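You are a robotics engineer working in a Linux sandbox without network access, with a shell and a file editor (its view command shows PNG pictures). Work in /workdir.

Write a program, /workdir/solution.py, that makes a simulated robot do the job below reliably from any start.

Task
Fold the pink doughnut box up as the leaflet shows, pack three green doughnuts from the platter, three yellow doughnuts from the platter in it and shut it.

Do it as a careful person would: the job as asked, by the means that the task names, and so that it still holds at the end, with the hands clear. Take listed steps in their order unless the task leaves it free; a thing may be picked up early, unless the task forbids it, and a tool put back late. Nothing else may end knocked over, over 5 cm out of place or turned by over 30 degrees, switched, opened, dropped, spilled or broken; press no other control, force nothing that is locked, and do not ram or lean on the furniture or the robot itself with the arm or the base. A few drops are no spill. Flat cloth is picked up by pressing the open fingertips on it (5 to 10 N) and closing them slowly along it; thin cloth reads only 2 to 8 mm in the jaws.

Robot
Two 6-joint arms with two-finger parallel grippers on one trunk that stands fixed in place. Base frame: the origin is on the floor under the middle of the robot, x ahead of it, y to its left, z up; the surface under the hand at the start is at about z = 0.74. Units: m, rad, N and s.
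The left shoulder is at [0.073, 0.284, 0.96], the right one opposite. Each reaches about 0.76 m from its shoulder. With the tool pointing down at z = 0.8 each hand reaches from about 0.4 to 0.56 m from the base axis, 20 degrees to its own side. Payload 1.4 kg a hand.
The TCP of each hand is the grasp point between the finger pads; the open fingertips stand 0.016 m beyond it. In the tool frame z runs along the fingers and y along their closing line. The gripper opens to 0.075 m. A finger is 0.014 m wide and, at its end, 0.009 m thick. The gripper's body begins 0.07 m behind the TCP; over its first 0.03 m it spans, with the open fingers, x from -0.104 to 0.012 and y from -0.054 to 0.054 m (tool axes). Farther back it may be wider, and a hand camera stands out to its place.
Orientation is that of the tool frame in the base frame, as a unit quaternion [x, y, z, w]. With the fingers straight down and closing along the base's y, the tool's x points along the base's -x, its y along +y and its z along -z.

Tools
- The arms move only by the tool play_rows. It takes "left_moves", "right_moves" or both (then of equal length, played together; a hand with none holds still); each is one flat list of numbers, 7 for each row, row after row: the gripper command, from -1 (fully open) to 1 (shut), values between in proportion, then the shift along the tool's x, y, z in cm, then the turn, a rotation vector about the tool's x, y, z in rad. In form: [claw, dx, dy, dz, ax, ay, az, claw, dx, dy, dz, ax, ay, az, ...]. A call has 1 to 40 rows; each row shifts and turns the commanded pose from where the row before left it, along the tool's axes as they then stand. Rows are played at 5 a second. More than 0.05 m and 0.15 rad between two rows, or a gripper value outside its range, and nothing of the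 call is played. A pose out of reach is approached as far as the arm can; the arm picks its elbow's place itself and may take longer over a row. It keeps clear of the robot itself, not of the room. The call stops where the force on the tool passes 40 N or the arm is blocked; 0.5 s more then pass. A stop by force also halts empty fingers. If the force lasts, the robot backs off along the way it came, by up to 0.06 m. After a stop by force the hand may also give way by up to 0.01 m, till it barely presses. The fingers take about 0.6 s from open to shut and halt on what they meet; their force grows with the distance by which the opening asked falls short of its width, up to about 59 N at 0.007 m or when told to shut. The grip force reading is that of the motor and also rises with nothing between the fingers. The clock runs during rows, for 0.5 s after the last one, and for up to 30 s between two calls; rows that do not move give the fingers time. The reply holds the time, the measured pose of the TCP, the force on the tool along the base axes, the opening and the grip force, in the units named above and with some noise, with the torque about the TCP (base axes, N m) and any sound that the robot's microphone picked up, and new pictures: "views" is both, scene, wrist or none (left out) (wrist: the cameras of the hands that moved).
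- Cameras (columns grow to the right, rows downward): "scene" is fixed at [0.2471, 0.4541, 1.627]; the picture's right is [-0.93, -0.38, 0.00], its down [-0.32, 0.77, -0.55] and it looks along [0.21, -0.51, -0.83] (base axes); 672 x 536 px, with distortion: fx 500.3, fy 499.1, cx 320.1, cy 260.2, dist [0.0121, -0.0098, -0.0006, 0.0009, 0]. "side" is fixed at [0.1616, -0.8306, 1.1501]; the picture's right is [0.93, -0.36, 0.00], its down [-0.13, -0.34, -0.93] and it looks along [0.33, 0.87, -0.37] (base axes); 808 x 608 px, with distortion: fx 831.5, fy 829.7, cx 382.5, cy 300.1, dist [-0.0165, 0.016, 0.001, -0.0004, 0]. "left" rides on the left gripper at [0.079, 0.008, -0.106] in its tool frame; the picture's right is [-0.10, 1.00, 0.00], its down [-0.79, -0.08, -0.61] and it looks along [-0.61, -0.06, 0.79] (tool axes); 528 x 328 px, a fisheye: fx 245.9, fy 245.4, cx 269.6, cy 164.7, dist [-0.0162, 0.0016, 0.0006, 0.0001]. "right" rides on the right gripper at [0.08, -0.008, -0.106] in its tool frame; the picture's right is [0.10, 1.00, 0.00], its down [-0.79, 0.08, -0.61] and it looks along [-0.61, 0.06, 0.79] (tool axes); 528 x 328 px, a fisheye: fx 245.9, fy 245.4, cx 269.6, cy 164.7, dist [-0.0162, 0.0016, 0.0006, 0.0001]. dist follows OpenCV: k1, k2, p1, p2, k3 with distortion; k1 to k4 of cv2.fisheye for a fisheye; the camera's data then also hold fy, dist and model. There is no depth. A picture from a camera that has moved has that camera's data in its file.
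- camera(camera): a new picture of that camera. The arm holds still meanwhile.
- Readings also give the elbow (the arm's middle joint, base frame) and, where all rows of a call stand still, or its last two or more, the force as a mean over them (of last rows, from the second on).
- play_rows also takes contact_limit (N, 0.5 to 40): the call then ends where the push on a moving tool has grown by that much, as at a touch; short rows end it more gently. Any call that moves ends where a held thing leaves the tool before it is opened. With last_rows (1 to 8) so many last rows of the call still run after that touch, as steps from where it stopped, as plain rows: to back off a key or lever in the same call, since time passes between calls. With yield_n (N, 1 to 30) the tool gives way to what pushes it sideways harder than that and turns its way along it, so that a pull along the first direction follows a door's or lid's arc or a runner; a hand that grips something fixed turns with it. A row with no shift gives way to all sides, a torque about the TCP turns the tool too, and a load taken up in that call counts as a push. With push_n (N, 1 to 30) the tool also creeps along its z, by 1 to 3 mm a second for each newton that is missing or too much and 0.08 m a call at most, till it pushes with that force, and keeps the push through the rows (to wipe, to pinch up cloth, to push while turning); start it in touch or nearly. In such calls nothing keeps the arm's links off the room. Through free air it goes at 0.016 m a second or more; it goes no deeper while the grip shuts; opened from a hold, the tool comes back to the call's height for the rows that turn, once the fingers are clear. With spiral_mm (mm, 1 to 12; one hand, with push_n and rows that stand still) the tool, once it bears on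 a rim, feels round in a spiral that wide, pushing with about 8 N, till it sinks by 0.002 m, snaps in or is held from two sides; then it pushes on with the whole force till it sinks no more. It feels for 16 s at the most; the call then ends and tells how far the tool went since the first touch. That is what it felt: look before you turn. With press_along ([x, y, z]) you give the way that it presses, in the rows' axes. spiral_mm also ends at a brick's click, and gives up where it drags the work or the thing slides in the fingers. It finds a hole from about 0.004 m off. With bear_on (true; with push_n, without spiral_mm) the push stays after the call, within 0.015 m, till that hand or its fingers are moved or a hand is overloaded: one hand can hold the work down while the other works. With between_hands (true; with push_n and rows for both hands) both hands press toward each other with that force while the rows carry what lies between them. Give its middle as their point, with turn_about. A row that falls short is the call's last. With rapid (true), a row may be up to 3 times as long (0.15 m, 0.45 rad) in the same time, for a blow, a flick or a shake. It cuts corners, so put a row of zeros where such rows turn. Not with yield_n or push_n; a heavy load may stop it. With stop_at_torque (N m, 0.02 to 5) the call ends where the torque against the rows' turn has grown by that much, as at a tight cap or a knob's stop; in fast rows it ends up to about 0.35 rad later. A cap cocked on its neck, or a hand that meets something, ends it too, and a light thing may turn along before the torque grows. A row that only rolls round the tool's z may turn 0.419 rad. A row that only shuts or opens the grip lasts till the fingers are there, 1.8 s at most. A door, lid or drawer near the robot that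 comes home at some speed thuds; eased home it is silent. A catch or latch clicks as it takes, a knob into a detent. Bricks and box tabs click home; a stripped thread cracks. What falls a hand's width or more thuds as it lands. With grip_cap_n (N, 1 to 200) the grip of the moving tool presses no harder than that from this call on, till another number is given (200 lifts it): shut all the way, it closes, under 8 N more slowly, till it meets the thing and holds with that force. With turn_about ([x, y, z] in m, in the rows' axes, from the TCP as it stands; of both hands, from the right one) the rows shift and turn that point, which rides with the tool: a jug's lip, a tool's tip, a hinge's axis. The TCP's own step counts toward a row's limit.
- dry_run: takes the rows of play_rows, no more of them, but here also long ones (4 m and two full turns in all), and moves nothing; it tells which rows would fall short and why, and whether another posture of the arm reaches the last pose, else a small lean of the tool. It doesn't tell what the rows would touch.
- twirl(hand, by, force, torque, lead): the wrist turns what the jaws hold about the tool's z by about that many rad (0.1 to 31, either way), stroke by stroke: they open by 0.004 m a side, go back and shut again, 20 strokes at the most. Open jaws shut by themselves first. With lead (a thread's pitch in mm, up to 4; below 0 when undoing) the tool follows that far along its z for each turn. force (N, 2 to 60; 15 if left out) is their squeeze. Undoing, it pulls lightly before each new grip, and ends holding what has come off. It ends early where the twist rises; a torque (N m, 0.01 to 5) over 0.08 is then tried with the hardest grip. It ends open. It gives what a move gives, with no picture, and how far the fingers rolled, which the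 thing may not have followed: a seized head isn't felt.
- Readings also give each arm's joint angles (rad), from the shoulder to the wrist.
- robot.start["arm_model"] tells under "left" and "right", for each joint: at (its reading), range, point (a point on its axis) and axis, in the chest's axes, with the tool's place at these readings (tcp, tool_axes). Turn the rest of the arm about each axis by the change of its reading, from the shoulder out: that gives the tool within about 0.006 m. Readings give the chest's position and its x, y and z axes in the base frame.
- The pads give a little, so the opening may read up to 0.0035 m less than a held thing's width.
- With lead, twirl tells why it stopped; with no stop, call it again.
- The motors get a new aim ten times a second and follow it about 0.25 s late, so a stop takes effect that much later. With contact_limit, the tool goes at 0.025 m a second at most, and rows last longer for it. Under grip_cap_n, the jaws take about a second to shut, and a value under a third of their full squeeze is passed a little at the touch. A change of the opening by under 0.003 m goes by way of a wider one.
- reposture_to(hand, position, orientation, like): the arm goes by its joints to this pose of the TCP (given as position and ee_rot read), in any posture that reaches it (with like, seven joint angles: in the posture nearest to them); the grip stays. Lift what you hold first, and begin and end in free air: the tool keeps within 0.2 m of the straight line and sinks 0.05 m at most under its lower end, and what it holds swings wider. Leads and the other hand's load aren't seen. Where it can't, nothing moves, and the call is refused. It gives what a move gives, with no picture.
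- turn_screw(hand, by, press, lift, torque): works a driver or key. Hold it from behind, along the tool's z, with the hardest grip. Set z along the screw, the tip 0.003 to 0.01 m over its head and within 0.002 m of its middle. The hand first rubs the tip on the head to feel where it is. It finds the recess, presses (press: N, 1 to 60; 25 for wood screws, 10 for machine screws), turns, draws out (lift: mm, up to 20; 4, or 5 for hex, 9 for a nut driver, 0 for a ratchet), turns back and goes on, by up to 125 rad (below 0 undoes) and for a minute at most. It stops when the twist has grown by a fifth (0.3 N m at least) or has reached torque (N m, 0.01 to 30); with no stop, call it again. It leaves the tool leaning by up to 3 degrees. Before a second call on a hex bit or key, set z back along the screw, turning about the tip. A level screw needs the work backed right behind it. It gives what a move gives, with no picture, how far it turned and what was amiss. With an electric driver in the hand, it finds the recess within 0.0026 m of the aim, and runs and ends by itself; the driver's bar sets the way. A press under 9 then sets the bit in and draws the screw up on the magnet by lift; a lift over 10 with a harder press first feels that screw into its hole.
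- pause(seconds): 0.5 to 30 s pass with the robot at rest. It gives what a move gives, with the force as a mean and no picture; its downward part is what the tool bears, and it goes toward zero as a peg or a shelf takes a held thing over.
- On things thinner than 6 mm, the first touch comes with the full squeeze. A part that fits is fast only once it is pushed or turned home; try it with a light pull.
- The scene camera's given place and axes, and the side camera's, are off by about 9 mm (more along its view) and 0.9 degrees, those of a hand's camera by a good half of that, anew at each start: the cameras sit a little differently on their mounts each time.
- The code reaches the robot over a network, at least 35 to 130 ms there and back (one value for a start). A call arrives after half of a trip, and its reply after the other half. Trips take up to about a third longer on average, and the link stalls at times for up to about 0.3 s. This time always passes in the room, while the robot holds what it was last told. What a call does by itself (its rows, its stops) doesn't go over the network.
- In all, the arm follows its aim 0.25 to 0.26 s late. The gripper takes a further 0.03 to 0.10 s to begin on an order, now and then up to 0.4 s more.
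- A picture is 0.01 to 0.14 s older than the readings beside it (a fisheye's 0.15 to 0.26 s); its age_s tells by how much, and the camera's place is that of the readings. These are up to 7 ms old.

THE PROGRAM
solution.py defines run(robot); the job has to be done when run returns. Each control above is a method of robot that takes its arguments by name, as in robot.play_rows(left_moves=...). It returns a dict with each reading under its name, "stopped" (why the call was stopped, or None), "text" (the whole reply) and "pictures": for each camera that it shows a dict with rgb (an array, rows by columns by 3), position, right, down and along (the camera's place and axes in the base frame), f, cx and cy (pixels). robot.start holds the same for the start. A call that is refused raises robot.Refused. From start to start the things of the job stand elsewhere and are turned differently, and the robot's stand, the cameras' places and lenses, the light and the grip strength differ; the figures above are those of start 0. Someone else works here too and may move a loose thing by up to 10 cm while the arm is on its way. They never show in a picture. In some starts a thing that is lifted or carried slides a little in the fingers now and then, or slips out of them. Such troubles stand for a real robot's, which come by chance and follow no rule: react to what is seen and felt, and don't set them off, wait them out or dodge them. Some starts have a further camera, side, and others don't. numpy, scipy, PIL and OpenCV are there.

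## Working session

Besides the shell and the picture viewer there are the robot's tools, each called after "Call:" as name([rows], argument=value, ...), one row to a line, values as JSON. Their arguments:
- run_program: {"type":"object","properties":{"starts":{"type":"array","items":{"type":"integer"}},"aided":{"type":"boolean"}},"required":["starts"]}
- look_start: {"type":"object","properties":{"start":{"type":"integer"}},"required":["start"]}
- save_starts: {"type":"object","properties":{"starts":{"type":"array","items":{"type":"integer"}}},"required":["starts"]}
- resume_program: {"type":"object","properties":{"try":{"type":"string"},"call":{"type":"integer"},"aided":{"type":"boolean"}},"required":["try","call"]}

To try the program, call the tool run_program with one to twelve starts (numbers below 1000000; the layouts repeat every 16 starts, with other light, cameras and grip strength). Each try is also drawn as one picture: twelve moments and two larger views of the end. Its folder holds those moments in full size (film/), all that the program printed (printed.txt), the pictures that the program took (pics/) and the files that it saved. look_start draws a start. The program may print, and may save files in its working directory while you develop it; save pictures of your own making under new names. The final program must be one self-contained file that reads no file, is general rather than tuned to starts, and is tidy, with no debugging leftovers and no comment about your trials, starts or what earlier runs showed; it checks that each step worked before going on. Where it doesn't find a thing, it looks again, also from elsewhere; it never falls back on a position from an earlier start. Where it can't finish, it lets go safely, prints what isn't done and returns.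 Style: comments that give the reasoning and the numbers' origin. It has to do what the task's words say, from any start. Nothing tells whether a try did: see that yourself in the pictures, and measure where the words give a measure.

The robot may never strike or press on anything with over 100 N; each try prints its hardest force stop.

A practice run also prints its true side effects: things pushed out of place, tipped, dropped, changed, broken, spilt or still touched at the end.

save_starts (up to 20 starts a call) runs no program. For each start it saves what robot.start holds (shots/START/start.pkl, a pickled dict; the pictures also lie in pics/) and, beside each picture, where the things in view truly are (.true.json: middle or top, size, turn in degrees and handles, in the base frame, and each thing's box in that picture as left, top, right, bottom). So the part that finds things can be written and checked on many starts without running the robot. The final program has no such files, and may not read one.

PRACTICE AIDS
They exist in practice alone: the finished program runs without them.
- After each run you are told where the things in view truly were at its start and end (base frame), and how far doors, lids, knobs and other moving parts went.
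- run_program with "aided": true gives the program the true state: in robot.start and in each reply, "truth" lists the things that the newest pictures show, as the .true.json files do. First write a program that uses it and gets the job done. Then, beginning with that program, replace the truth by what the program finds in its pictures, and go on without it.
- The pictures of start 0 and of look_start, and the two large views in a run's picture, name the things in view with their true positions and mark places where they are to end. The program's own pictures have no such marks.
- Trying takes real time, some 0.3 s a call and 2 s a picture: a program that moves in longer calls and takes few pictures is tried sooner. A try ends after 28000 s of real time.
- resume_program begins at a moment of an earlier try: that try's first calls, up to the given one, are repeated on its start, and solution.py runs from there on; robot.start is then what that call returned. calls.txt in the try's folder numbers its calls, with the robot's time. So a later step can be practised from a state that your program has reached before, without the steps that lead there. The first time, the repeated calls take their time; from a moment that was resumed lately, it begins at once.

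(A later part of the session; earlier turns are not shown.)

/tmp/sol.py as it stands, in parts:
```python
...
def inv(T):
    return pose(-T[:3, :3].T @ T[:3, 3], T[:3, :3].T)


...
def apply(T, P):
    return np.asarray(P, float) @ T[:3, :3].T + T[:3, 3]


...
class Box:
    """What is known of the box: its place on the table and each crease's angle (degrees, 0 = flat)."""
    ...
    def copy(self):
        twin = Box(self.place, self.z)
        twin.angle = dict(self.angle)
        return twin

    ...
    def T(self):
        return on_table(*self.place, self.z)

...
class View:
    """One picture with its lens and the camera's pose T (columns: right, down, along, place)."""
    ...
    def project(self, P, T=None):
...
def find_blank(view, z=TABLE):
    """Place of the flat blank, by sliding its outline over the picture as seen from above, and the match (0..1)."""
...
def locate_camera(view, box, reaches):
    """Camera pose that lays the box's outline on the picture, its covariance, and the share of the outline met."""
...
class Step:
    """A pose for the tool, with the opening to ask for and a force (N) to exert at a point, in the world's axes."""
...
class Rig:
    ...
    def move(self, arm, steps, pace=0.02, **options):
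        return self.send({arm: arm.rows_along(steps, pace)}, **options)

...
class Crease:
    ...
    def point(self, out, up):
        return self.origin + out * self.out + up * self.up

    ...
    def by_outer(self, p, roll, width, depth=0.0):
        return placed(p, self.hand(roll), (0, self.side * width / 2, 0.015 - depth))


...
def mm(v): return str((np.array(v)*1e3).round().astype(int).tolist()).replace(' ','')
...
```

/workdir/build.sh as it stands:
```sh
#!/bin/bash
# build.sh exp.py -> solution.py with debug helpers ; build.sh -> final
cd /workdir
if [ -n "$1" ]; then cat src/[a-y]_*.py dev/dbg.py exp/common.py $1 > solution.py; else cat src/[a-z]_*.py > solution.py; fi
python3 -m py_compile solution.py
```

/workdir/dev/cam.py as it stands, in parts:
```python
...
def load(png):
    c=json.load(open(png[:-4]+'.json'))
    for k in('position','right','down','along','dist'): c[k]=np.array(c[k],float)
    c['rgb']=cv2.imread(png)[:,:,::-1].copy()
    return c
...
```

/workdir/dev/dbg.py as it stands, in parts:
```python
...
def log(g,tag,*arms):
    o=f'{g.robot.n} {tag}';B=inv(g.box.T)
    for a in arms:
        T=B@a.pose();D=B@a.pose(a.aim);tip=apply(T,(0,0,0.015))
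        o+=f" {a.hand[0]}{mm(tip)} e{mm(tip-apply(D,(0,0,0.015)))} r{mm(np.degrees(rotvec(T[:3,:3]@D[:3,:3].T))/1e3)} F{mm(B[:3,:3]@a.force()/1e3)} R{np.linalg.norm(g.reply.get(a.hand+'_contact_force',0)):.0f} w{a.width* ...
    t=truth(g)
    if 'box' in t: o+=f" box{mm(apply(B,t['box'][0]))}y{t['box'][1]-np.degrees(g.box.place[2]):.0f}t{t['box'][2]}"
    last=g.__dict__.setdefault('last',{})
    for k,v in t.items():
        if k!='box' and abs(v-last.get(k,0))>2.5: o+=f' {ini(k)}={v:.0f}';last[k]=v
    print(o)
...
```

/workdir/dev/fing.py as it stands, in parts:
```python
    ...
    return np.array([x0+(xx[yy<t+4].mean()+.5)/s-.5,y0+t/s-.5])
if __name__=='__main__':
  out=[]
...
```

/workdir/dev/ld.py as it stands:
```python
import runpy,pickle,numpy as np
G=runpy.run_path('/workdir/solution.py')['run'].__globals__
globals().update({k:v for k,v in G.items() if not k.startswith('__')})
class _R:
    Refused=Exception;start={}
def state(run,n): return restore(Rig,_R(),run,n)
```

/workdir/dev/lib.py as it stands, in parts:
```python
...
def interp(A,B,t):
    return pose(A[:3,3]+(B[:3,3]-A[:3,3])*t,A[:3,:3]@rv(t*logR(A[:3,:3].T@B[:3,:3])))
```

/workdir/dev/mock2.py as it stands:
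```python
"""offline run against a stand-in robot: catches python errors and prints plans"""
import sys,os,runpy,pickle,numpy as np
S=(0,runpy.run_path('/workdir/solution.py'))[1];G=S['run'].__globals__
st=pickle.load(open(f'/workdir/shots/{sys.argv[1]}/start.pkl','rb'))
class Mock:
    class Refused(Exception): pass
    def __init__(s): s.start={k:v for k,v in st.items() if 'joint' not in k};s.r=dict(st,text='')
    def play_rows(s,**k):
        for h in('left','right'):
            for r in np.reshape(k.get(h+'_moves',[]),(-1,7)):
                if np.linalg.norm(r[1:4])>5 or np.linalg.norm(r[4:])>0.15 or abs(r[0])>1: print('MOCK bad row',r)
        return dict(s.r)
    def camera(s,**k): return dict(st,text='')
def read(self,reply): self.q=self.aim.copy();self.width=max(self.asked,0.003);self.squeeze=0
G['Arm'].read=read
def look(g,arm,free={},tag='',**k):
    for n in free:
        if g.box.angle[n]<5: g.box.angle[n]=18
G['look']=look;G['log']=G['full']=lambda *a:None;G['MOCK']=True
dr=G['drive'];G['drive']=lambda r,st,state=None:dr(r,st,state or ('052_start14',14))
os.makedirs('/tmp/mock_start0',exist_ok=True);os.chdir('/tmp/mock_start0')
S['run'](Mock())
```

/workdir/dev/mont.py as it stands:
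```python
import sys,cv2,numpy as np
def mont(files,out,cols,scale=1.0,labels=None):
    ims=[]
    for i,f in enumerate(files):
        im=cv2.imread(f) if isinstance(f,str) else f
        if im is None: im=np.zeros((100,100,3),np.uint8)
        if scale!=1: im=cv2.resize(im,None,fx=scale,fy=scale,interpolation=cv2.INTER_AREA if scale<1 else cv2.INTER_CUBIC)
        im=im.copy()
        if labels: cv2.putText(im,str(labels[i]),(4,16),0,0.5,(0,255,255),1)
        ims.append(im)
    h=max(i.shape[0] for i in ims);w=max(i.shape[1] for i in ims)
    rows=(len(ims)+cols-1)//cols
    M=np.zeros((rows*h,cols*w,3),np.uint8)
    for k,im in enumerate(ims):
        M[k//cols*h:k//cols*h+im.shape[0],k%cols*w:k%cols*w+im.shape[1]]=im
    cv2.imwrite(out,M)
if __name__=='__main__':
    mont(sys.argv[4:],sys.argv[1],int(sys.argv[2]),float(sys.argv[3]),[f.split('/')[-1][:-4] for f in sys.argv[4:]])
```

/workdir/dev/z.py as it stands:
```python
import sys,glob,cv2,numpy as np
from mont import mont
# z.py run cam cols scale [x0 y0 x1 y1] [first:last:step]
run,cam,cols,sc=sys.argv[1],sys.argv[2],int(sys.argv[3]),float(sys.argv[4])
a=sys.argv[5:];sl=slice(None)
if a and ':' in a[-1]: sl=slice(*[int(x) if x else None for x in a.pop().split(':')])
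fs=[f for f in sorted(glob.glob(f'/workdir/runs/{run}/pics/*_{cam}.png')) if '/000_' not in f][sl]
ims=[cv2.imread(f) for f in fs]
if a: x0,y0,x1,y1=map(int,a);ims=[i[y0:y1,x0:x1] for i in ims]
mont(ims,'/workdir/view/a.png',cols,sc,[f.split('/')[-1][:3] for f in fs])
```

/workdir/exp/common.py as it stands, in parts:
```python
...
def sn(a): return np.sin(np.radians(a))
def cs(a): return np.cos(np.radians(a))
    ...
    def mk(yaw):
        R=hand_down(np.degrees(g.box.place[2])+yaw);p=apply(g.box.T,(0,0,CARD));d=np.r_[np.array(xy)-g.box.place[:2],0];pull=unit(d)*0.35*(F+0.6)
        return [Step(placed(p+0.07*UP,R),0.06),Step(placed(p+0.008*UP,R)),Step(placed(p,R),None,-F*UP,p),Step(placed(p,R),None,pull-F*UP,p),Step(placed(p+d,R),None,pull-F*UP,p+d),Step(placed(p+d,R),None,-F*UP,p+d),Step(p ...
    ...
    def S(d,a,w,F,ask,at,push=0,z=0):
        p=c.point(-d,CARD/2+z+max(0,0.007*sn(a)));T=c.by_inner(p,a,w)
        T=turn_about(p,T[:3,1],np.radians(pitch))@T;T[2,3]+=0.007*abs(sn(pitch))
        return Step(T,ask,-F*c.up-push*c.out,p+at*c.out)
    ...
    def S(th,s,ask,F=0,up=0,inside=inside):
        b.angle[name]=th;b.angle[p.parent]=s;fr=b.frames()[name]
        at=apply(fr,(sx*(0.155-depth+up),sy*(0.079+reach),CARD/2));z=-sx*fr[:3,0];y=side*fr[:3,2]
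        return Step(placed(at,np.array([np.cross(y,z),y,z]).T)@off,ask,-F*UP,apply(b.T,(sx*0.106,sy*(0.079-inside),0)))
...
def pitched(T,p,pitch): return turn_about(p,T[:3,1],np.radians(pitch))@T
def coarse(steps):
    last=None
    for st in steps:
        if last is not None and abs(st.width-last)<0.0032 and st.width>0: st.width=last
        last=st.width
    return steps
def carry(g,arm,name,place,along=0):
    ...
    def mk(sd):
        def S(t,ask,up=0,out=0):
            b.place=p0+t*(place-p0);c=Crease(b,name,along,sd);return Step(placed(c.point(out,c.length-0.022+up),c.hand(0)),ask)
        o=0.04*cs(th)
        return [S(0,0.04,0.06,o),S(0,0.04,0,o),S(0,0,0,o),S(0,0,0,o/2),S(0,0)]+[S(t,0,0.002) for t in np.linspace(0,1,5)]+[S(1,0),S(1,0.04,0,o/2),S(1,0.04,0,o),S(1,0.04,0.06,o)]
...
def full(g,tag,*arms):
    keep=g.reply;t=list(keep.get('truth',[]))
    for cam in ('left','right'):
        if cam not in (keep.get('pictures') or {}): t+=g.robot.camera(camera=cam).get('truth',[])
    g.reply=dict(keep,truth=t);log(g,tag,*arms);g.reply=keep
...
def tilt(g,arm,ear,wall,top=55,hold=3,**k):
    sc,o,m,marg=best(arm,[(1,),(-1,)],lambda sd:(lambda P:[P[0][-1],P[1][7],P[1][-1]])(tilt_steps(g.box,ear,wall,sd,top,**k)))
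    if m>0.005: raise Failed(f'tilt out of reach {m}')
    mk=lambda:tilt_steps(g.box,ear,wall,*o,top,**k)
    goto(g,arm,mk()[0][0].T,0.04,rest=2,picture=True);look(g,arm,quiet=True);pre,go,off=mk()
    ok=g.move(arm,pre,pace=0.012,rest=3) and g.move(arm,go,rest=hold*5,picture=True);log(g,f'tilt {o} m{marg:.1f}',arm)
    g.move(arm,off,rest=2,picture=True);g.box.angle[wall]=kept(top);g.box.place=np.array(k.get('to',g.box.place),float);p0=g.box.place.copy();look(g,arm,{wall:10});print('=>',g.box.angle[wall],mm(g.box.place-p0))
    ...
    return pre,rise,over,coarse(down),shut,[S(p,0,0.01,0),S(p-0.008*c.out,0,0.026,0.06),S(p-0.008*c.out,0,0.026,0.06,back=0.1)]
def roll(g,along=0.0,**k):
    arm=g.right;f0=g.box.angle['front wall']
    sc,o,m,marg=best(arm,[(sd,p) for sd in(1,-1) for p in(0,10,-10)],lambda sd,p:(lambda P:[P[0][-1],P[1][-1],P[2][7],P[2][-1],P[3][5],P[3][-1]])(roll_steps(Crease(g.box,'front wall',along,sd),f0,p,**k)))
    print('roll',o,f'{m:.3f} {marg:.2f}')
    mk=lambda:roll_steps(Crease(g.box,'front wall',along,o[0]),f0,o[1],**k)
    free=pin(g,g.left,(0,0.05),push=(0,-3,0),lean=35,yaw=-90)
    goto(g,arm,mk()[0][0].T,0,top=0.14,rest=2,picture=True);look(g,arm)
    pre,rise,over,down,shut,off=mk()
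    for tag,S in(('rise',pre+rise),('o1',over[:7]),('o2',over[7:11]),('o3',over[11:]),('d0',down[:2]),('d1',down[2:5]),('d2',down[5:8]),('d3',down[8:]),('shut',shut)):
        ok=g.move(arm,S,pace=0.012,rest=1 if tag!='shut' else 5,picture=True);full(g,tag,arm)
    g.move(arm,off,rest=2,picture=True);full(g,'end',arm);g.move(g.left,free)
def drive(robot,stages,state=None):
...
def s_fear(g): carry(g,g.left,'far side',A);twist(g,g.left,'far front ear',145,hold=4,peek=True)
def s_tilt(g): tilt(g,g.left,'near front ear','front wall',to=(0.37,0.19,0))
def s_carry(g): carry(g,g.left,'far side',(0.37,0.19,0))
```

View /workdir/view/a.png

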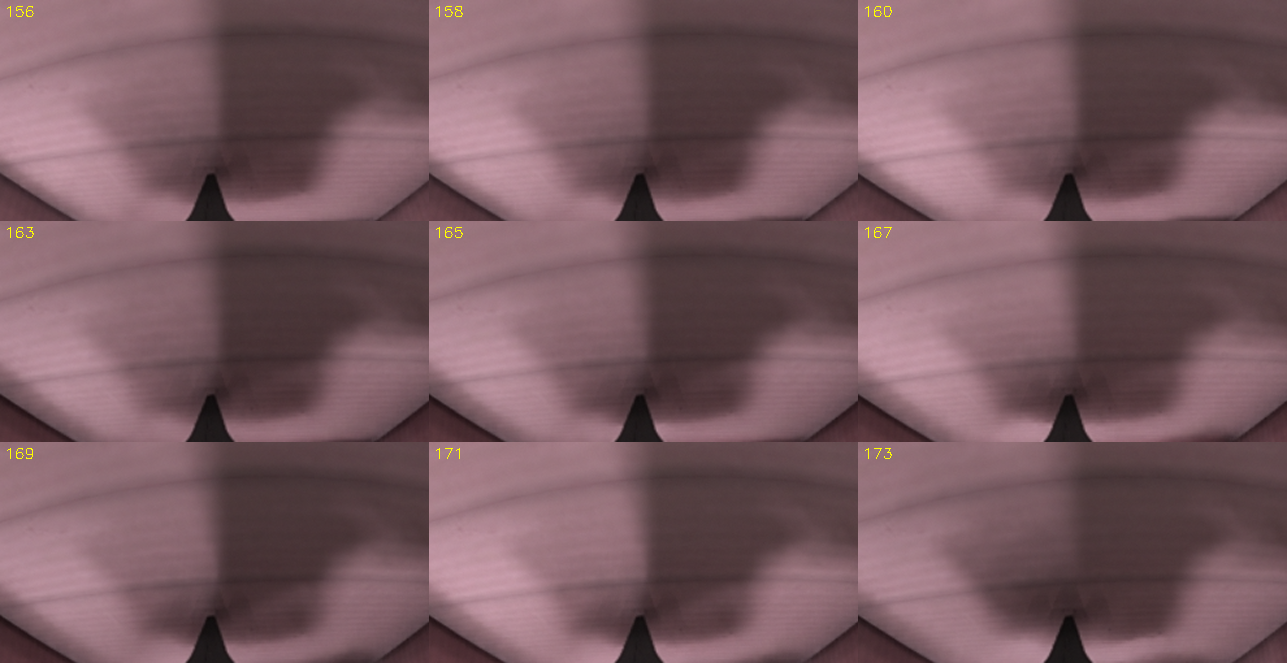

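```bash
cd /workdir/dev; python3 z.py 062_start14 left 3 0.8 -9::3; cp ../view/a.png ../view/b.png;  python3 z.py 062_start14 right 3 0.8 -6:; python3 - <<'E'
import cv2,numpy as np
a=cv2.imread('/workdir/view/a.png');b=cv2.imread('/workdir/view/b.png');cv2.imwrite('/workdir/view/a.png',np.vstack([b,a]))
E
```

```text
(no output)
```

View /workdir/view/a.png

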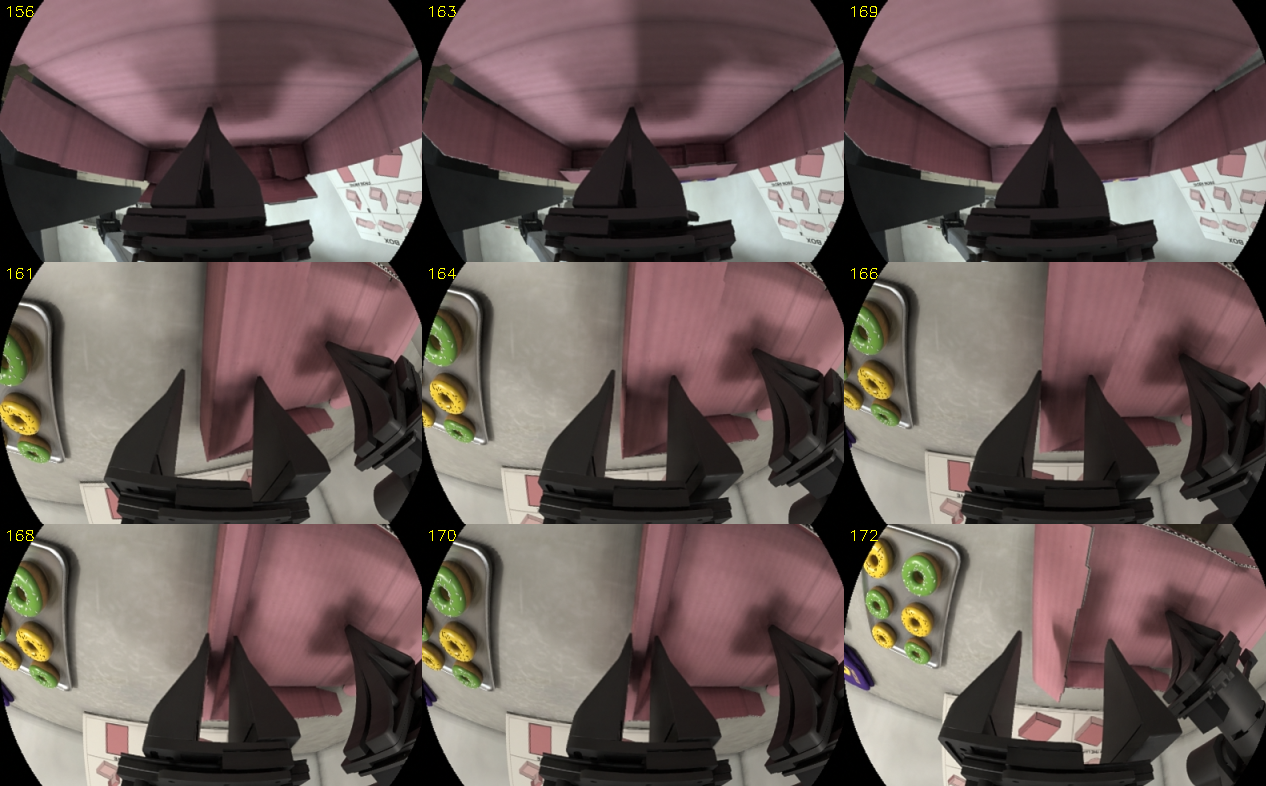

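```bash
cd /workdir
python3 - <<'E'
s=open('exp/common.py').read()
s=s.replace("tilt(g,g.left,'near front ear','front wall',to=(0.37,0.19,0))","tilt(g,g.left,'near front ear','front wall');carry(g,g.left,'far side',(0.37,0.19,0))")
a=s.index('    down=[]\n');b=s.index('def roll(g')
s=s[:a]+'''    def press(angles,V,r=0.039,roll=(-20,0)):
        out=[]
        for i in angles:
            p=c.point(-0.007+np.interp(i,(8,30,60,85),(0.001,0.003,0.003,0)),0.0485)+r*(-cs(i)*c.out-sn(i)*c.up)+0.0062*(-sn(i)*c.out+cs(i)*c.up);a=np.interp(i,(8,55),roll)
            w=(0.0085+r*cs(i)+0.0062*sn(i))/cs(a)-0.0045+np.interp(i,(8,25),(0.004,-0.0005))
            out.append(S(p,a,w,w,np.interp(i,(8,30,60),(-3,-2,3)),np.interp(i,(8,20,40,85),V)))
        return coarse(out)+[S(p,0,0.01,0,2,V[-1])],p
    down,p=press(np.linspace(8,85,12),(12,14,12,3))
    again=press(np.linspace(22,85,12),(5,5,7,3),0.037,(0,0))[0]
    again=[S(c.point(-0.012,0.04),0,0.018,0.018,3),S(c.point(-0.025,0.044),0,0.028,0.028,3),S(c.point(-0.038,0.043),0,0.038,0.038,2)]+again
    return pre,rise,over,down,again,[S(p,0,0.01,0),S(p-0.008*c.out,0,0.026,0.06),S(p-0.008*c.out,0,0.026,0.06,back=0.1)]
'''+s[b:]
s=s.replace("pre,rise,over,down,shut,off=mk()","pre,rise,over,down,again,off=mk()")
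s=s.replace("('d2',down[5:8]),('d3',down[8:]),('shut',shut))","('d2',down[5:8]),('d3',down[8:]),('open',again[:4]),('a1',again[4:9]),('a2',again[9:-1]),('shut',again[-1:]))")
s=s.replace("for cam in ('left','right'):\n        if cam not in","for cam in ('left','right')[tag!='end':]:\n        if cam not in")
open('exp/common.py','w').write(s)
E
cat > exp/x.py <<'E'
def run(robot): drive(robot,[s_tilt,roll],state=('062_start14',107))
E
./build.sh exp/x.py && python3 dev/mock2.py 14
```

```text
=> 26.122500000000002 [0,0,0]
carry [0,0,0] 
saved 113 
roll (-1, -10) 0.000 0.50
saved 130 
```

Call:
resume_program(try="062_start14", call=107, aided=true)

```text
start 14: the program ran to its end; ended at 350 s after 5 calls; force stops 0; side effects: none; picture: runs/063_start14/film.png
truly, at the start (base frame, m): pink doughnut box middle [0.449, 0.243, 0.741], turned -5.0 degrees; green doughnut middle [0.445, -0.131, 0.755], turned -69.0 degrees; pink doughnut box inside top [0.449, 0.245, 0.743], turned -5.0 degrees; green doughnut middle [0.385, -0.039, 0.755], turned 78.0 degrees; green doughnut middle [0.537, -0.07, 0.755], turned 2.0 degrees; yellow doughnut middle [0.522, -0.147, 0.755], turned 73.0 degrees; yellow doughnut middle [0.369, -0.115, 0.755], turned 149.0 degrees; yellow doughnut middle [0.461, -0.055, 0.755], turned -140.0 degrees; pink doughnut box left front ear middle [0.307, 0.148, 0.741], turned to -0.0 degrees (shut 90.0, open 0.0); pink doughnut box left side middle [0.316, 0.255, 0.741], turned to 0.0 degrees (shut 90.0, open 0.0); pink doughnut box front wall middle [0.44, 0.138, 0.741], turned to -0.0 degrees (shut 90.0, open 0.0); pink doughnut box wall top middle [0.437, 0.11, 0.741], turned to -0.0 degrees (shut 90.0, open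 0.0); pink doughnut box inner wall middle [0.435, 0.083, 0.741], turned to -0.0 degrees (shut 90.0, open 0.0); platter middle [0.453, -0.093, 0.746], turned -102.0 degrees; pink doughnut box left back ear middle [0.326, 0.361, 0.741], turned to 0.0 degrees (shut 90.0, open 0.0); pink doughnut box back wall middle [0.459, 0.349, 0.741], turned to -0.0 degrees (shut 90.0, open 0.0)
truly, at the end (base frame, m): pink doughnut box middle [0.336, 0.257, 0.741], turned 20.0 degrees; green doughnut middle [0.445, -0.131, 0.755], turned -69.0 degrees; pink doughnut box inside top [0.336, 0.258, 0.743], turned 20.0 degrees; green doughnut middle [0.385, -0.039, 0.755], turned 78.0 degrees; green doughnut middle [0.537, -0.07, 0.755], turned 2.0 degrees; yellow doughnut middle [0.522, -0.147, 0.755], turned 73.0 degrees; yellow doughnut middle [0.369, -0.115, 0.755], turned 149.0 degrees; yellow doughnut middle [0.461, -0.055, 0.755], turned -140.0 degrees; pink doughnut box right front ear middle [0.443, 0.206, 0.769], turned to 79.8 degrees (shut 90.0, open 0.0); pink doughnut box right side middle [0.441, 0.294, 0.766], turned to 84.6 degrees (shut 90.0, open 0.0); pink doughnut box front wall middle [0.373, 0.157, 0.742], turned to 0.8 degrees (shut 90.0, open 0.0); pink doughnut box wall top middle [0.382, 0.13, 0.742], turned to -0.0 degrees (shut 90.0, open 0.0); pink doughnut box inner wall middle [0.391, 0.105, 0.743], turned to 0.1 degrees (shut 90.0, open 0.0); pink doughnut box left front ear middle [0.289, 0.149, 0.767], turned to 76.8 degrees (shut 90.0, open 0.0); pink doughnut box right back ear middle [0.414, 0.396, 0.765], turned to -19.6 degrees (shut 90.0, open 0.0); pink doughnut box left side middle [0.233, 0.219, 0.766], turned to 87.6 degrees (shut 90.0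, open 0.0)
truly, parts that move: pink doughnut box left front ear turns from 90 (shut) to 0 (open) degrees: -0 at the start, -0 to 77 on the way, 76.8 at the end; pink doughnut box left side turns from 90 (shut) to 0 (open) degrees: 0 at the start, 0 to 87.6 on the way, 87.6 at the end; pink doughnut box front wall turns from 90 (shut) to 0 (open) degrees: -0 at the start, -0 to 0.8 on the way, 0.8 at the end; pink doughnut box wall top turns from 90 (shut) to 0 (open) degrees: -0 at the start, -0 to -0 on the way, -0 at the end; pink doughnut box inner wall turns from 90 (shut) to 0 (open) degrees: -0 at the start, -0 to 0.1 on the way, 0.1 at the end; pink doughnut box left back ear turns from 90 (shut) to 0 (open) degrees: 0 at the start, 0 to 0 on the way, 0 at the end; pink doughnut box back wall turns from 90 (shut) to 0 (open) degrees: -0 at the start, -0 to 0.1 on the way, 0.1 at the end; pink doughnut box right side turns from 90 (shut) to 0 (open) degrees: 17.5 at the start, 17.5 to 151.3 on the way, 84.6 at the end
state ([0.336, 0.257, 0.741], 20.0, 0) {'fs': 85, 'ffe': 80, 'fbe': -20, 'ns': 88, 'nfe': 77, 'nbe': -15}
FAILED tilt out of reach 0.018001182297814968
```

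```bash
cd /workdir; sed -i "s/def s_tilt(g): tilt/def s_tilt(g): carry(g,g.left,'far side',A);tilt/" exp/common.py; ./build.sh exp/x.py
```

```text
(no output)
```

Call:
resume_program(try="062_start14", call=107, aided=true)

```text
start 14: the program ran to its end; ended at 432 s after 31 calls; force stops 0; side effects: none; picture: runs/064_start14/film.png
truly, at the start (base frame, m): pink doughnut box middle [0.449, 0.243, 0.741], turned -5.0 degrees; green doughnut middle [0.445, -0.131, 0.755], turned -69.0 degrees; pink doughnut box inside top [0.449, 0.245, 0.743], turned -5.0 degrees; green doughnut middle [0.385, -0.039, 0.755], turned 78.0 degrees; green doughnut middle [0.537, -0.07, 0.755], turned 2.0 degrees; yellow doughnut middle [0.522, -0.147, 0.755], turned 73.0 degrees; yellow doughnut middle [0.369, -0.115, 0.755], turned 149.0 degrees; yellow doughnut middle [0.461, -0.055, 0.755], turned -140.0 degrees; pink doughnut box left front ear middle [0.307, 0.148, 0.741], turned to -0.0 degrees (shut 90.0, open 0.0); pink doughnut box left side middle [0.316, 0.255, 0.741], turned to 0.0 degrees (shut 90.0, open 0.0); pink doughnut box front wall middle [0.44, 0.138, 0.741], turned to -0.0 degrees (shut 90.0, open 0.0); pink doughnut box wall top middle [0.437, 0.11, 0.741], turned to -0.0 degrees (shut 90.0, open 0.0); pink doughnut box inner wall middle [0.435, 0.083, 0.741], turned to -0.0 degrees (shut 90.0, open 0.0); platter middle [0.453, -0.093, 0.746], turned -102.0 degrees; pink doughnut box left back ear middle [0.326, 0.361, 0.741], turned to 0.0 degrees (shut 90.0, open 0.0); pink doughnut box back wall middle [0.459, 0.349, 0.741], turned to -0.0 degrees (shut 90.0, open 0.0)
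truly, at the end (base frame, m): pink doughnut box middle [0.363, 0.197, 0.741], turned 0.0 degrees; green doughnut middle [0.445, -0.131, 0.755], turned -69.0 degrees; pink doughnut box inside top [0.363, 0.199, 0.743], turned 0.0 degrees; green doughnut middle [0.385, -0.039, 0.755], turned 78.0 degrees; green doughnut middle [0.537, -0.07, 0.755], turned 2.0 degrees; yellow doughnut middle [0.522, -0.147, 0.755], turned 73.0 degrees; yellow doughnut middle [0.369, -0.115, 0.755], turned 149.0 degrees; yellow doughnut middle [0.461, -0.055, 0.755], turned -140.0 degrees; pink doughnut box inner wall middle [0.364, 0.11, 0.791], turned to 62.0 degrees (shut 90.0, open 0.0); pink doughnut box wall top middle [0.364, 0.086, 0.783], turned to 54.7 degrees (shut 90.0, open 0.0); pink doughnut box front wall middle [0.364, 0.1, 0.761], turned to 51.3 degrees (shut 90.0, open 0.0); pink doughnut box left front ear middle [0.283, 0.116, 0.767], turned to 85.5 degrees (shut 90.0, open 0.0); pink doughnut box back wall middle [0.362, 0.303, 0.742], turned to 0.2 degrees (shut 90.0, open 0.0); pink doughnut box right front ear middle [0.444, 0.118, 0.767], turned to 86.4 degrees (shut 90.0, open 0.0); pink doughnut box left side middle [0.253, 0.196, 0.766], turned to 87.7 degrees (shut 90.0, open 0.0); pink doughnut box left back ear middle [0.245, 0.301, 0.766], turned to -15.1 degrees (shut 90.0, open 0.0)
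truly, parts that move: pink doughnut box left front ear turns from 90 (shut) to 0 (open) degrees: -0 at the start, -0 to 99.9 on the way, 85.5 at the end; pink doughnut box left side turns from 90 (shut) to 0 (open) degrees: 0 at the start, 0 to 90.2 on the way, 87.7 at the end; pink doughnut box front wall turns from 90 (shut) to 0 (open) degrees: -0 at the start, -0 to 91.6 on the way, 51.3 at the end; pink doughnut box wall top turns from 90 (shut) to 0 (open) degrees: -0 at the start, -0 to 97.6 on the way, 54.7 at the end; pink doughnut box inner wall turns from 90 (shut) to 0 (open) degrees: -0 at the start, -0 to 110.9 on the way, 62 at the end; pink doughnut box left back ear turns from 90 (shut) to 0 (open) degrees: 0 at the start, -15.2 to 0 on the way, -15.1 at the end; pink doughnut box back wall turns from 90 (shut) to 0 (open) degrees: -0 at the start, -1.5 to 0.3 on the way, 0.2 at the end; pink doughnut box right front ear turns from 90 (shut) to 0 (open) degrees: 79.8 at the start, 79 to 105.1 on the way, 86.4 at the end
state ([0.336, 0.257, 0.741], 20.0, 0) {'fs': 85, 'ffe': 80, 'fbe': -20, 'ns': 88, 'nfe': 77, 'nbe': -15}
  OFF TRUTH [-8,-3,20]
carry [-3,-2,2] 
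117 tilt (-1,) m0.3 l[-79,-99,18] e[-4,3,0] r[0,1,-1] F[-1,0,5] R8 w1.8 g52 box[-6,-28,69]y1t56 nfe=88 fw=56 ffe=84
  look 0.87 [15,-1] 2 fw=29+-1(27.9)
=> 27.9 [15,-1,31]
carry [-9,-1,-3] 
saved 120 
roll (-1, -10) 0.000 0.54
  look 0.84 [2,7] 1 
124 rise r[3,-110,86] e[2,10,0] r[2,-1,0] F[0,-2,2] R5 w59.2 g0 box[-1,3,1]y-0t0 iw=6 wt=7 fw=91 ffe=90 nfe=91 ns=82
125 o1 r[3,-82,70] e[2,5,-6] r[0,-1,0] F[1,-4,6] R5 w59.2 g0 box[-1,3,1]y-0t0 wt=44 iw=13 ffe=105 nfe=100
126 o2 r[3,-77,45] e[3,-4,-13] r[-1,-1,0] F[1,0,8] R6 w59.9 g2 box[-1,3,1]y-0t0 wt=79 iw=19 ffe=96 nfe=96 ns=88
127 o3 r[3,-88,23] e[3,-17,-18] r[-4,0,-2] F[1,3,7] R9 w60.0 g3 box[-1,3,1]y-0t0 wt=98 iw=44 nfe=90 ffe=90
128 d0 r[0,-86,12] e[-1,-22,-23] r[-6,0,-1] F[1,3,11] R10 w50.7 g3 box[-1,3,1]y-0t0 iw=62
129 d1 r[-1,-78,8] e[-1,-12,-18] r[-3,0,0] F[1,2,10] R8 w39.4 g1 box[0,1,1]y-0t0
130 d2 r[-2,-71,7] e[-3,0,-10] r[0,1,0] F[0,-1,7] R8 w30.1 g0 box[0,1,1]y-0t0
131 d3 r[-1,-78,7] e[-2,-4,-1] r[0,1,0] F[0,-2,4] R6 w8.0 g51 box[0,1,1]y-0t0 iw=111 wt=69
132 open r[0,-78,25] e[0,-13,-13] r[-3,0,0] F[1,3,3] R3 w40.9 g1 box[0,1,1]y-0t0 iw=83 fw=87
133 a1 r[-2,-75,9] e[-2,-5,-13] r[-2,0,0] F[0,-1,2] R4 w31.8 g0 box[0,1,1]y-0t0 wt=78
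134 a2 r[-3,-76,7] e[-3,0,-3] r[0,1,0] F[-1,-3,2] R3 w13.6 g3 box[0,1,1]y-0t0 fw=90 iw=105 wt=69
135 shut r[-3,-79,7] e[-4,-3,-4] r[-1,1,1] F[0,-2,4] R9 w8.7 g29 box[0,1,1]y-0t0 iw=111
137 end r[-15,-75,106] e[2,-1,-1] r[0,0,0] F[0,0,-2] R2 w59.6 g0 box[0,1,1]y-0t0 iw=62 wt=55 fw=51 nfe=86 fs=89
saved 138
```

```bash
cd /workdir/dev; cat > orth2.py <<'E'
from ld import *
import json,glob,sys
def pic(f):
    d=json.load(open(f[:-4]+'.json'));d['rgb']=cv2.imread(f)[...,::-1].copy()
    if 'f' not in d: d['f']=d['fx']
    return d
if __name__=='__main__':
  ims=[]
  for f in sorted(glob.glob('/workdir/runs/059_start14/pics/*_[lr]*.png'))[2:14]:
    v=View(pic(f));pl,m=find_blank(v);b=Box(pl);T,d,sh=locate_camera(v,b,(30,20,12,8,5,3,3));c=apply(inv(b.T),T[:3,3]);print(f[-12:],round(sh,2),mm(c))
    if sh>0.8 and np.linalg.norm(c-[0,-0.12,0])<0.36:
        xs=np.arange(-0.115,0.115,0.00019);ys=np.r_[np.arange(-0.065,-0.088,-0.00019),np.arange(-0.175,-0.195,-0.00019)]
        P=np.stack([*np.meshgrid(xs,ys),np.full((len(ys),len(xs)),0.003)],-1);uv=v.project(apply(b.T,P),T).astype(np.float32)
        im=cv2.remap(v.rgb[...,::-1].copy(),uv[...,0],uv[...,1],cv2.INTER_CUBIC)
        for y in(-0.07,-0.075,-0.08,-0.18,-0.185,-0.19):
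            r=np.argmin(abs(ys-y));im[r,::25]=(0,255,255);cv2.putText(im,str(y),(2,r),0,0.4,(255,255,0))
        for x in np.arange(-0.1,0.11,0.02): cv2.putText(im,f'|{x*1e3:.0f}',(np.argmin(abs(xs-x)),125),0,0.4,(255,255,0))
        ims.append(im)
  cv2.imwrite('/workdir/view/a.png',np.vstack(ims[:4]))
E
python3 orth2.py
```

```text
002_left.png 0.94 [-252,-48,329]
003_left.png 0.95 [-69,-118,256]
005_left.png 1.01 [36,-129,214]
006_left.png 0.9 [-174,32,146]
008_left.png 0.96 [-99,231,231]
009_left.png 0.99 [-33,271,217]
011_left.png 0.9 [-59,72,230]
14_right.png 0.83 [-82,-343,284]
15_right.png 0.15 [-200,-285,174]
17_right.png 0.92 [-197,-252,190]
18_right.png 0.25 [-33,-286,244]
023_left.png 0.95 [-13,85,191]
```

View /workdir/view/a.png

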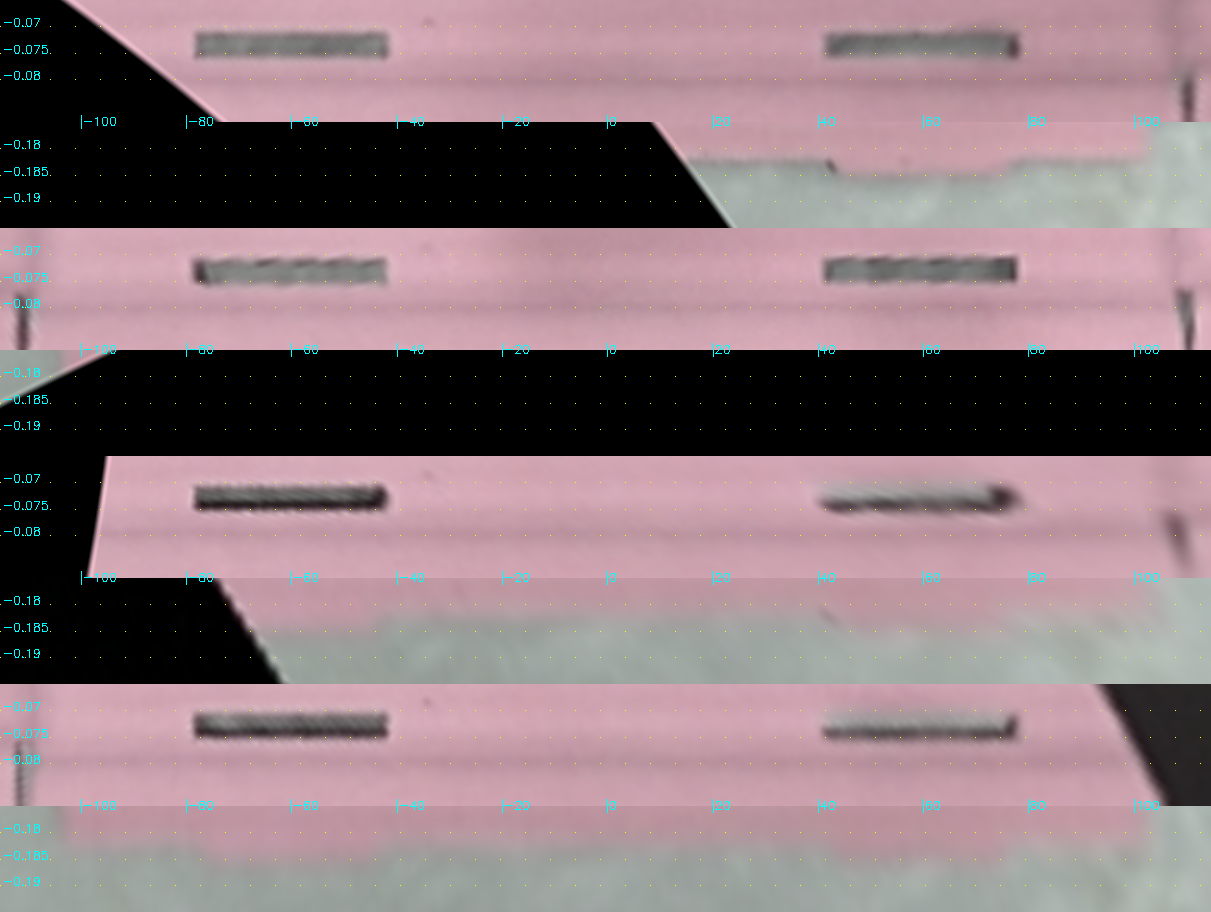

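```bash
cd /workdir
python3 - <<'E'
s=open('exp/common.py').read()
a=s.index("    down,p=press(");b=s.index("    return pre,rise,over,down,again")
s=s[:a]+'''    down,p=press(np.linspace(8,66,9),(11,12,9,3));down=down[:-1]
    def G(w,V=0,z=0.012): return Step(pitched(c.by_outer(c.point(0.0005,z),0,w),c.point(0,z),pitch),w,-2*c.out-V*c.up,c.point(0,0.03))
    again=[G(w) for w in(0.022,0.016,0.012,0.0105,0.0095,0.0085,0.007)]
'''+s[b:]
a=s.index("    for tag,S in(('rise'");b=s.index("    g.move(arm,off,rest=2,picture=True);full(g,'end'")
s=s[:a]+'''    for tag,S in(('rise',pre+rise),('o1',over[:7]),('o2',over[7:11]),('o3',over[11:]),('d0',down[:2]),('d1',down[2:]),*(('g',[x]) for x in again)):
        ok=g.move(arm,S,pace=0.012,rest=1 if tag!='g' else 5,picture=True);full(g,tag,arm)
'''+s[b:]
open('exp/common.py','w').write(s)
s=open('dev/dbg.py').read()
s=s.replace("abs(v-last.get(k,0))>2.5","abs(v-last.get(k,0))>1.5")
open('dev/dbg.py','w').write(s)
E
cat > exp/x.py <<'E'
def run(robot): drive(robot,[roll],state=('064_start14',120))
E
./build.sh exp/x.py && python3 dev/mock2.py 14
```

```text
roll (-1, -10) 0.000 0.53
saved 138 
```

Call:
resume_program(try="064_start14", call=120, aided=true)

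```text
start 14: the program ran to its end; ended at 436 s after 24 calls; force stops 0; side effects: none; picture: runs/065_start14/film.png
truly, at the start (base frame, m): pink doughnut box middle [0.449, 0.243, 0.741], turned -5.0 degrees; green doughnut middle [0.445, -0.131, 0.755], turned -69.0 degrees; pink doughnut box inside top [0.449, 0.245, 0.743], turned -5.0 degrees; green doughnut middle [0.385, -0.039, 0.755], turned 78.0 degrees; green doughnut middle [0.537, -0.07, 0.755], turned 2.0 degrees; yellow doughnut middle [0.522, -0.147, 0.755], turned 73.0 degrees; yellow doughnut middle [0.369, -0.115, 0.755], turned 149.0 degrees; yellow doughnut middle [0.461, -0.055, 0.755], turned -140.0 degrees; pink doughnut box left front ear middle [0.307, 0.148, 0.741], turned to -0.0 degrees (shut 90.0, open 0.0); pink doughnut box left side middle [0.316, 0.255, 0.741], turned to 0.0 degrees (shut 90.0, open 0.0); pink doughnut box front wall middle [0.44, 0.138, 0.741], turned to -0.0 degrees (shut 90.0, open 0.0); pink doughnut box wall top middle [0.437, 0.11, 0.741], turned to -0.0 degrees (shut 90.0, open 0.0); pink doughnut box inner wall middle [0.435, 0.083, 0.741], turned to -0.0 degrees (shut 90.0, open 0.0); platter middle [0.453, -0.093, 0.746], turned -102.0 degrees; pink doughnut box left back ear middle [0.326, 0.361, 0.741], turned to 0.0 degrees (shut 90.0, open 0.0); pink doughnut box back wall middle [0.459, 0.349, 0.741], turned to -0.0 degrees (shut 90.0, open 0.0)
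truly, at the end (base frame, m): pink doughnut box middle [0.363, 0.197, 0.741], turned 1.0 degrees; green doughnut middle [0.445, -0.131, 0.755], turned -69.0 degrees; pink doughnut box inside top [0.363, 0.198, 0.743], turned 1.0 degrees; green doughnut middle [0.385, -0.039, 0.755], turned 78.0 degrees; green doughnut middle [0.537, -0.07, 0.755], turned 2.0 degrees; yellow doughnut middle [0.522, -0.147, 0.755], turned 73.0 degrees; yellow doughnut middle [0.369, -0.115, 0.755], turned 149.0 degrees; yellow doughnut middle [0.461, -0.055, 0.755], turned -140.0 degrees; pink doughnut box inner wall middle [0.365, 0.11, 0.792], turned to 64.3 degrees (shut 90.0, open 0.0); pink doughnut box wall top middle [0.365, 0.085, 0.783], turned to 52.1 degrees (shut 90.0, open 0.0); pink doughnut box front wall middle [0.365, 0.1, 0.761], turned to 51.3 degrees (shut 90.0, open 0.0); pink doughnut box left front ear middle [0.284, 0.115, 0.767], turned to 85.5 degrees (shut 90.0, open 0.0); pink doughnut box back wall middle [0.362, 0.303, 0.742], turned to 0.2 degrees (shut 90.0, open 0.0); pink doughnut box right front ear middle [0.445, 0.118, 0.767], turned to 86.4 degrees (shut 90.0, open 0.0); pink doughnut box left side middle [0.253, 0.195, 0.766], turned to 87.7 degrees (shut 90.0, open 0.0); pink doughnut box right side middle [0.473, 0.198, 0.766], turned to 88.9 degrees (shut 90.0, open 0.0)
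truly, parts that move: pink doughnut box left front ear turns from 90 (shut) to 0 (open) degrees: -0 at the start, -0 to 101.7 on the way, 85.5 at the end; pink doughnut box left side turns from 90 (shut) to 0 (open) degrees: 0 at the start, 0 to 90.1 on the way, 87.7 at the end; pink doughnut box front wall turns from 90 (shut) to 0 (open) degrees: -0 at the start, -0 to 91.8 on the way, 51.3 at the end; pink doughnut box wall top turns from 90 (shut) to 0 (open) degrees: -0 at the start, -0 to 97.4 on the way, 52.1 at the end; pink doughnut box inner wall turns from 90 (shut) to 0 (open) degrees: -0 at the start, -0 to 110.1 on the way, 64.3 at the end; pink doughnut box left back ear turns from 90 (shut) to 0 (open) degrees: 0 at the start, -15.2 to 0 on the way, -15.1 at the end; pink doughnut box back wall turns from 90 (shut) to 0 (open) degrees: -0 at the start, -1.5 to 1.1 on the way, 0.2 at the end; pink doughnut box right front ear turns from 90 (shut) to 0 (open) degrees: 79.8 at the start, 79 to 106.7 on the way, 86.4 at the end
state ([0.363, 0.199, 0.742], 1.0, 0) {'fw': 24, 'fs': 89, 'ffe': 81, 'fbe': -20, 'ns': 88, 'nfe': 79, 'nbe': -15}
roll (-1, -10) 0.000 0.48
  look 0.80 [-6,3] 1 
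129 rise r[2,-110,85] e[2,10,-1] r[2,0,0] F[0,-2,2] R5 w59.2 g0 box[1,4,1]y0t0 iw=6 wt=7 fw=91 nfe=91 ffe=90 ns=82
130 o1 r[2,-81,68] e[1,6,-8] r[0,0,0] F[1,-4,6] R6 w59.5 g0 box[1,4,1]y0t0 wt=44 iw=13 nfe=102 ffe=107
131 o2 r[3,-76,52] e[3,-3,-6] r[-1,-1,0] F[1,0,10] R9 w59.9 g1 box[1,4,1]y0t0 wt=61 iw=24 ffe=101 ns=84
132 o3 r[3,-88,24] e[3,-17,-17] r[-4,0,-2] F[1,3,8] R8 w60.1 g2 box[1,4,1]y0t0 fw=88 wt=97 iw=47 nfe=90 ffe=90 ns=90
133 d0 r[0,-84,12] e[0,-20,-22] r[-5,0,-1] F[1,3,9] R8 w49.9 g1 box[1,3,1]y0t0 iw=60
134 d1 r[-2,-70,7] e[-2,2,-7] r[1,1,0] F[0,-1,4] R7 w25.5 g4 box[1,2,1]y0t0 iw=79 wt=81
135 g r[-1,-71,10] e[-1,0,-4] r[0,1,0] F[0,-1,-1] R8 w22.8 g6 box[1,2,3]y0t1 wt=84
136 g r[-1,-74,7] e[-1,0,-6] r[0,1,0] F[-1,-2,-2] R3 w17.3 g9 box[1,2,2]y0t0 iw=97 fw=90 wt=73
137 g r[-2,-76,7] e[-2,0,-7] r[0,1,0] F[-1,-1,-2] R3 w13.7 g13 box[1,2,1]y0t0 iw=104 wt=69
138 g r[-1,-77,7] e[-1,0,-7] r[0,1,0] F[-1,-1,-2] R3 w11.1 g7 box[1,2,1]y0t0 iw=108
139 g r[-2,-78,7] e[-2,0,-7] r[0,1,0] F[-1,-1,-2] R4 w11.0 g7 box[1,2,1]y0t0
140 g r[-1,-78,7] e[-1,0,-7] r[0,0,0] F[-1,-1,-3] R4 w9.9 g9 box[1,2,1]y0t0 iw=110
141 g r[-2,-79,6] e[-2,0,-7] r[0,0,0] F[0,-1,-3] R5 w9.1 g16 box[1,2,1]y0t0
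143 end r[-17,-70,106] e[0,-4,-6] r[-1,0,0] F[1,1,-1] R1 w60.4 g0 box[1,2,1]y0t0 iw=108
saved 144
```

```bash
cd /workdir; python3 - <<'E'
s=open('exp/common.py').read()
s=s.replace("    again=[G(w) for w in(0.022,0.016,0.012,0.0105,0.0095,0.0085,0.007)]\n","    again=[x for w in(0.009,0.008,0.0065) for x in([G(0.024,z=0.012),G(0.024,z=0.023),G(w,z=0.023)],[G(w,10,0.023),G(w,16,0.016),G(w,18,0.008)])]\n")
s=s.replace("*(('g',[x]) for x in again)","*(('g',x) for x in again)")
open('exp/common.py','w').write(s)
E
./build.sh exp/x.py && python3 dev/mock2.py 14
```

```text
roll (-1, -10) 0.000 0.53
saved 137 
```

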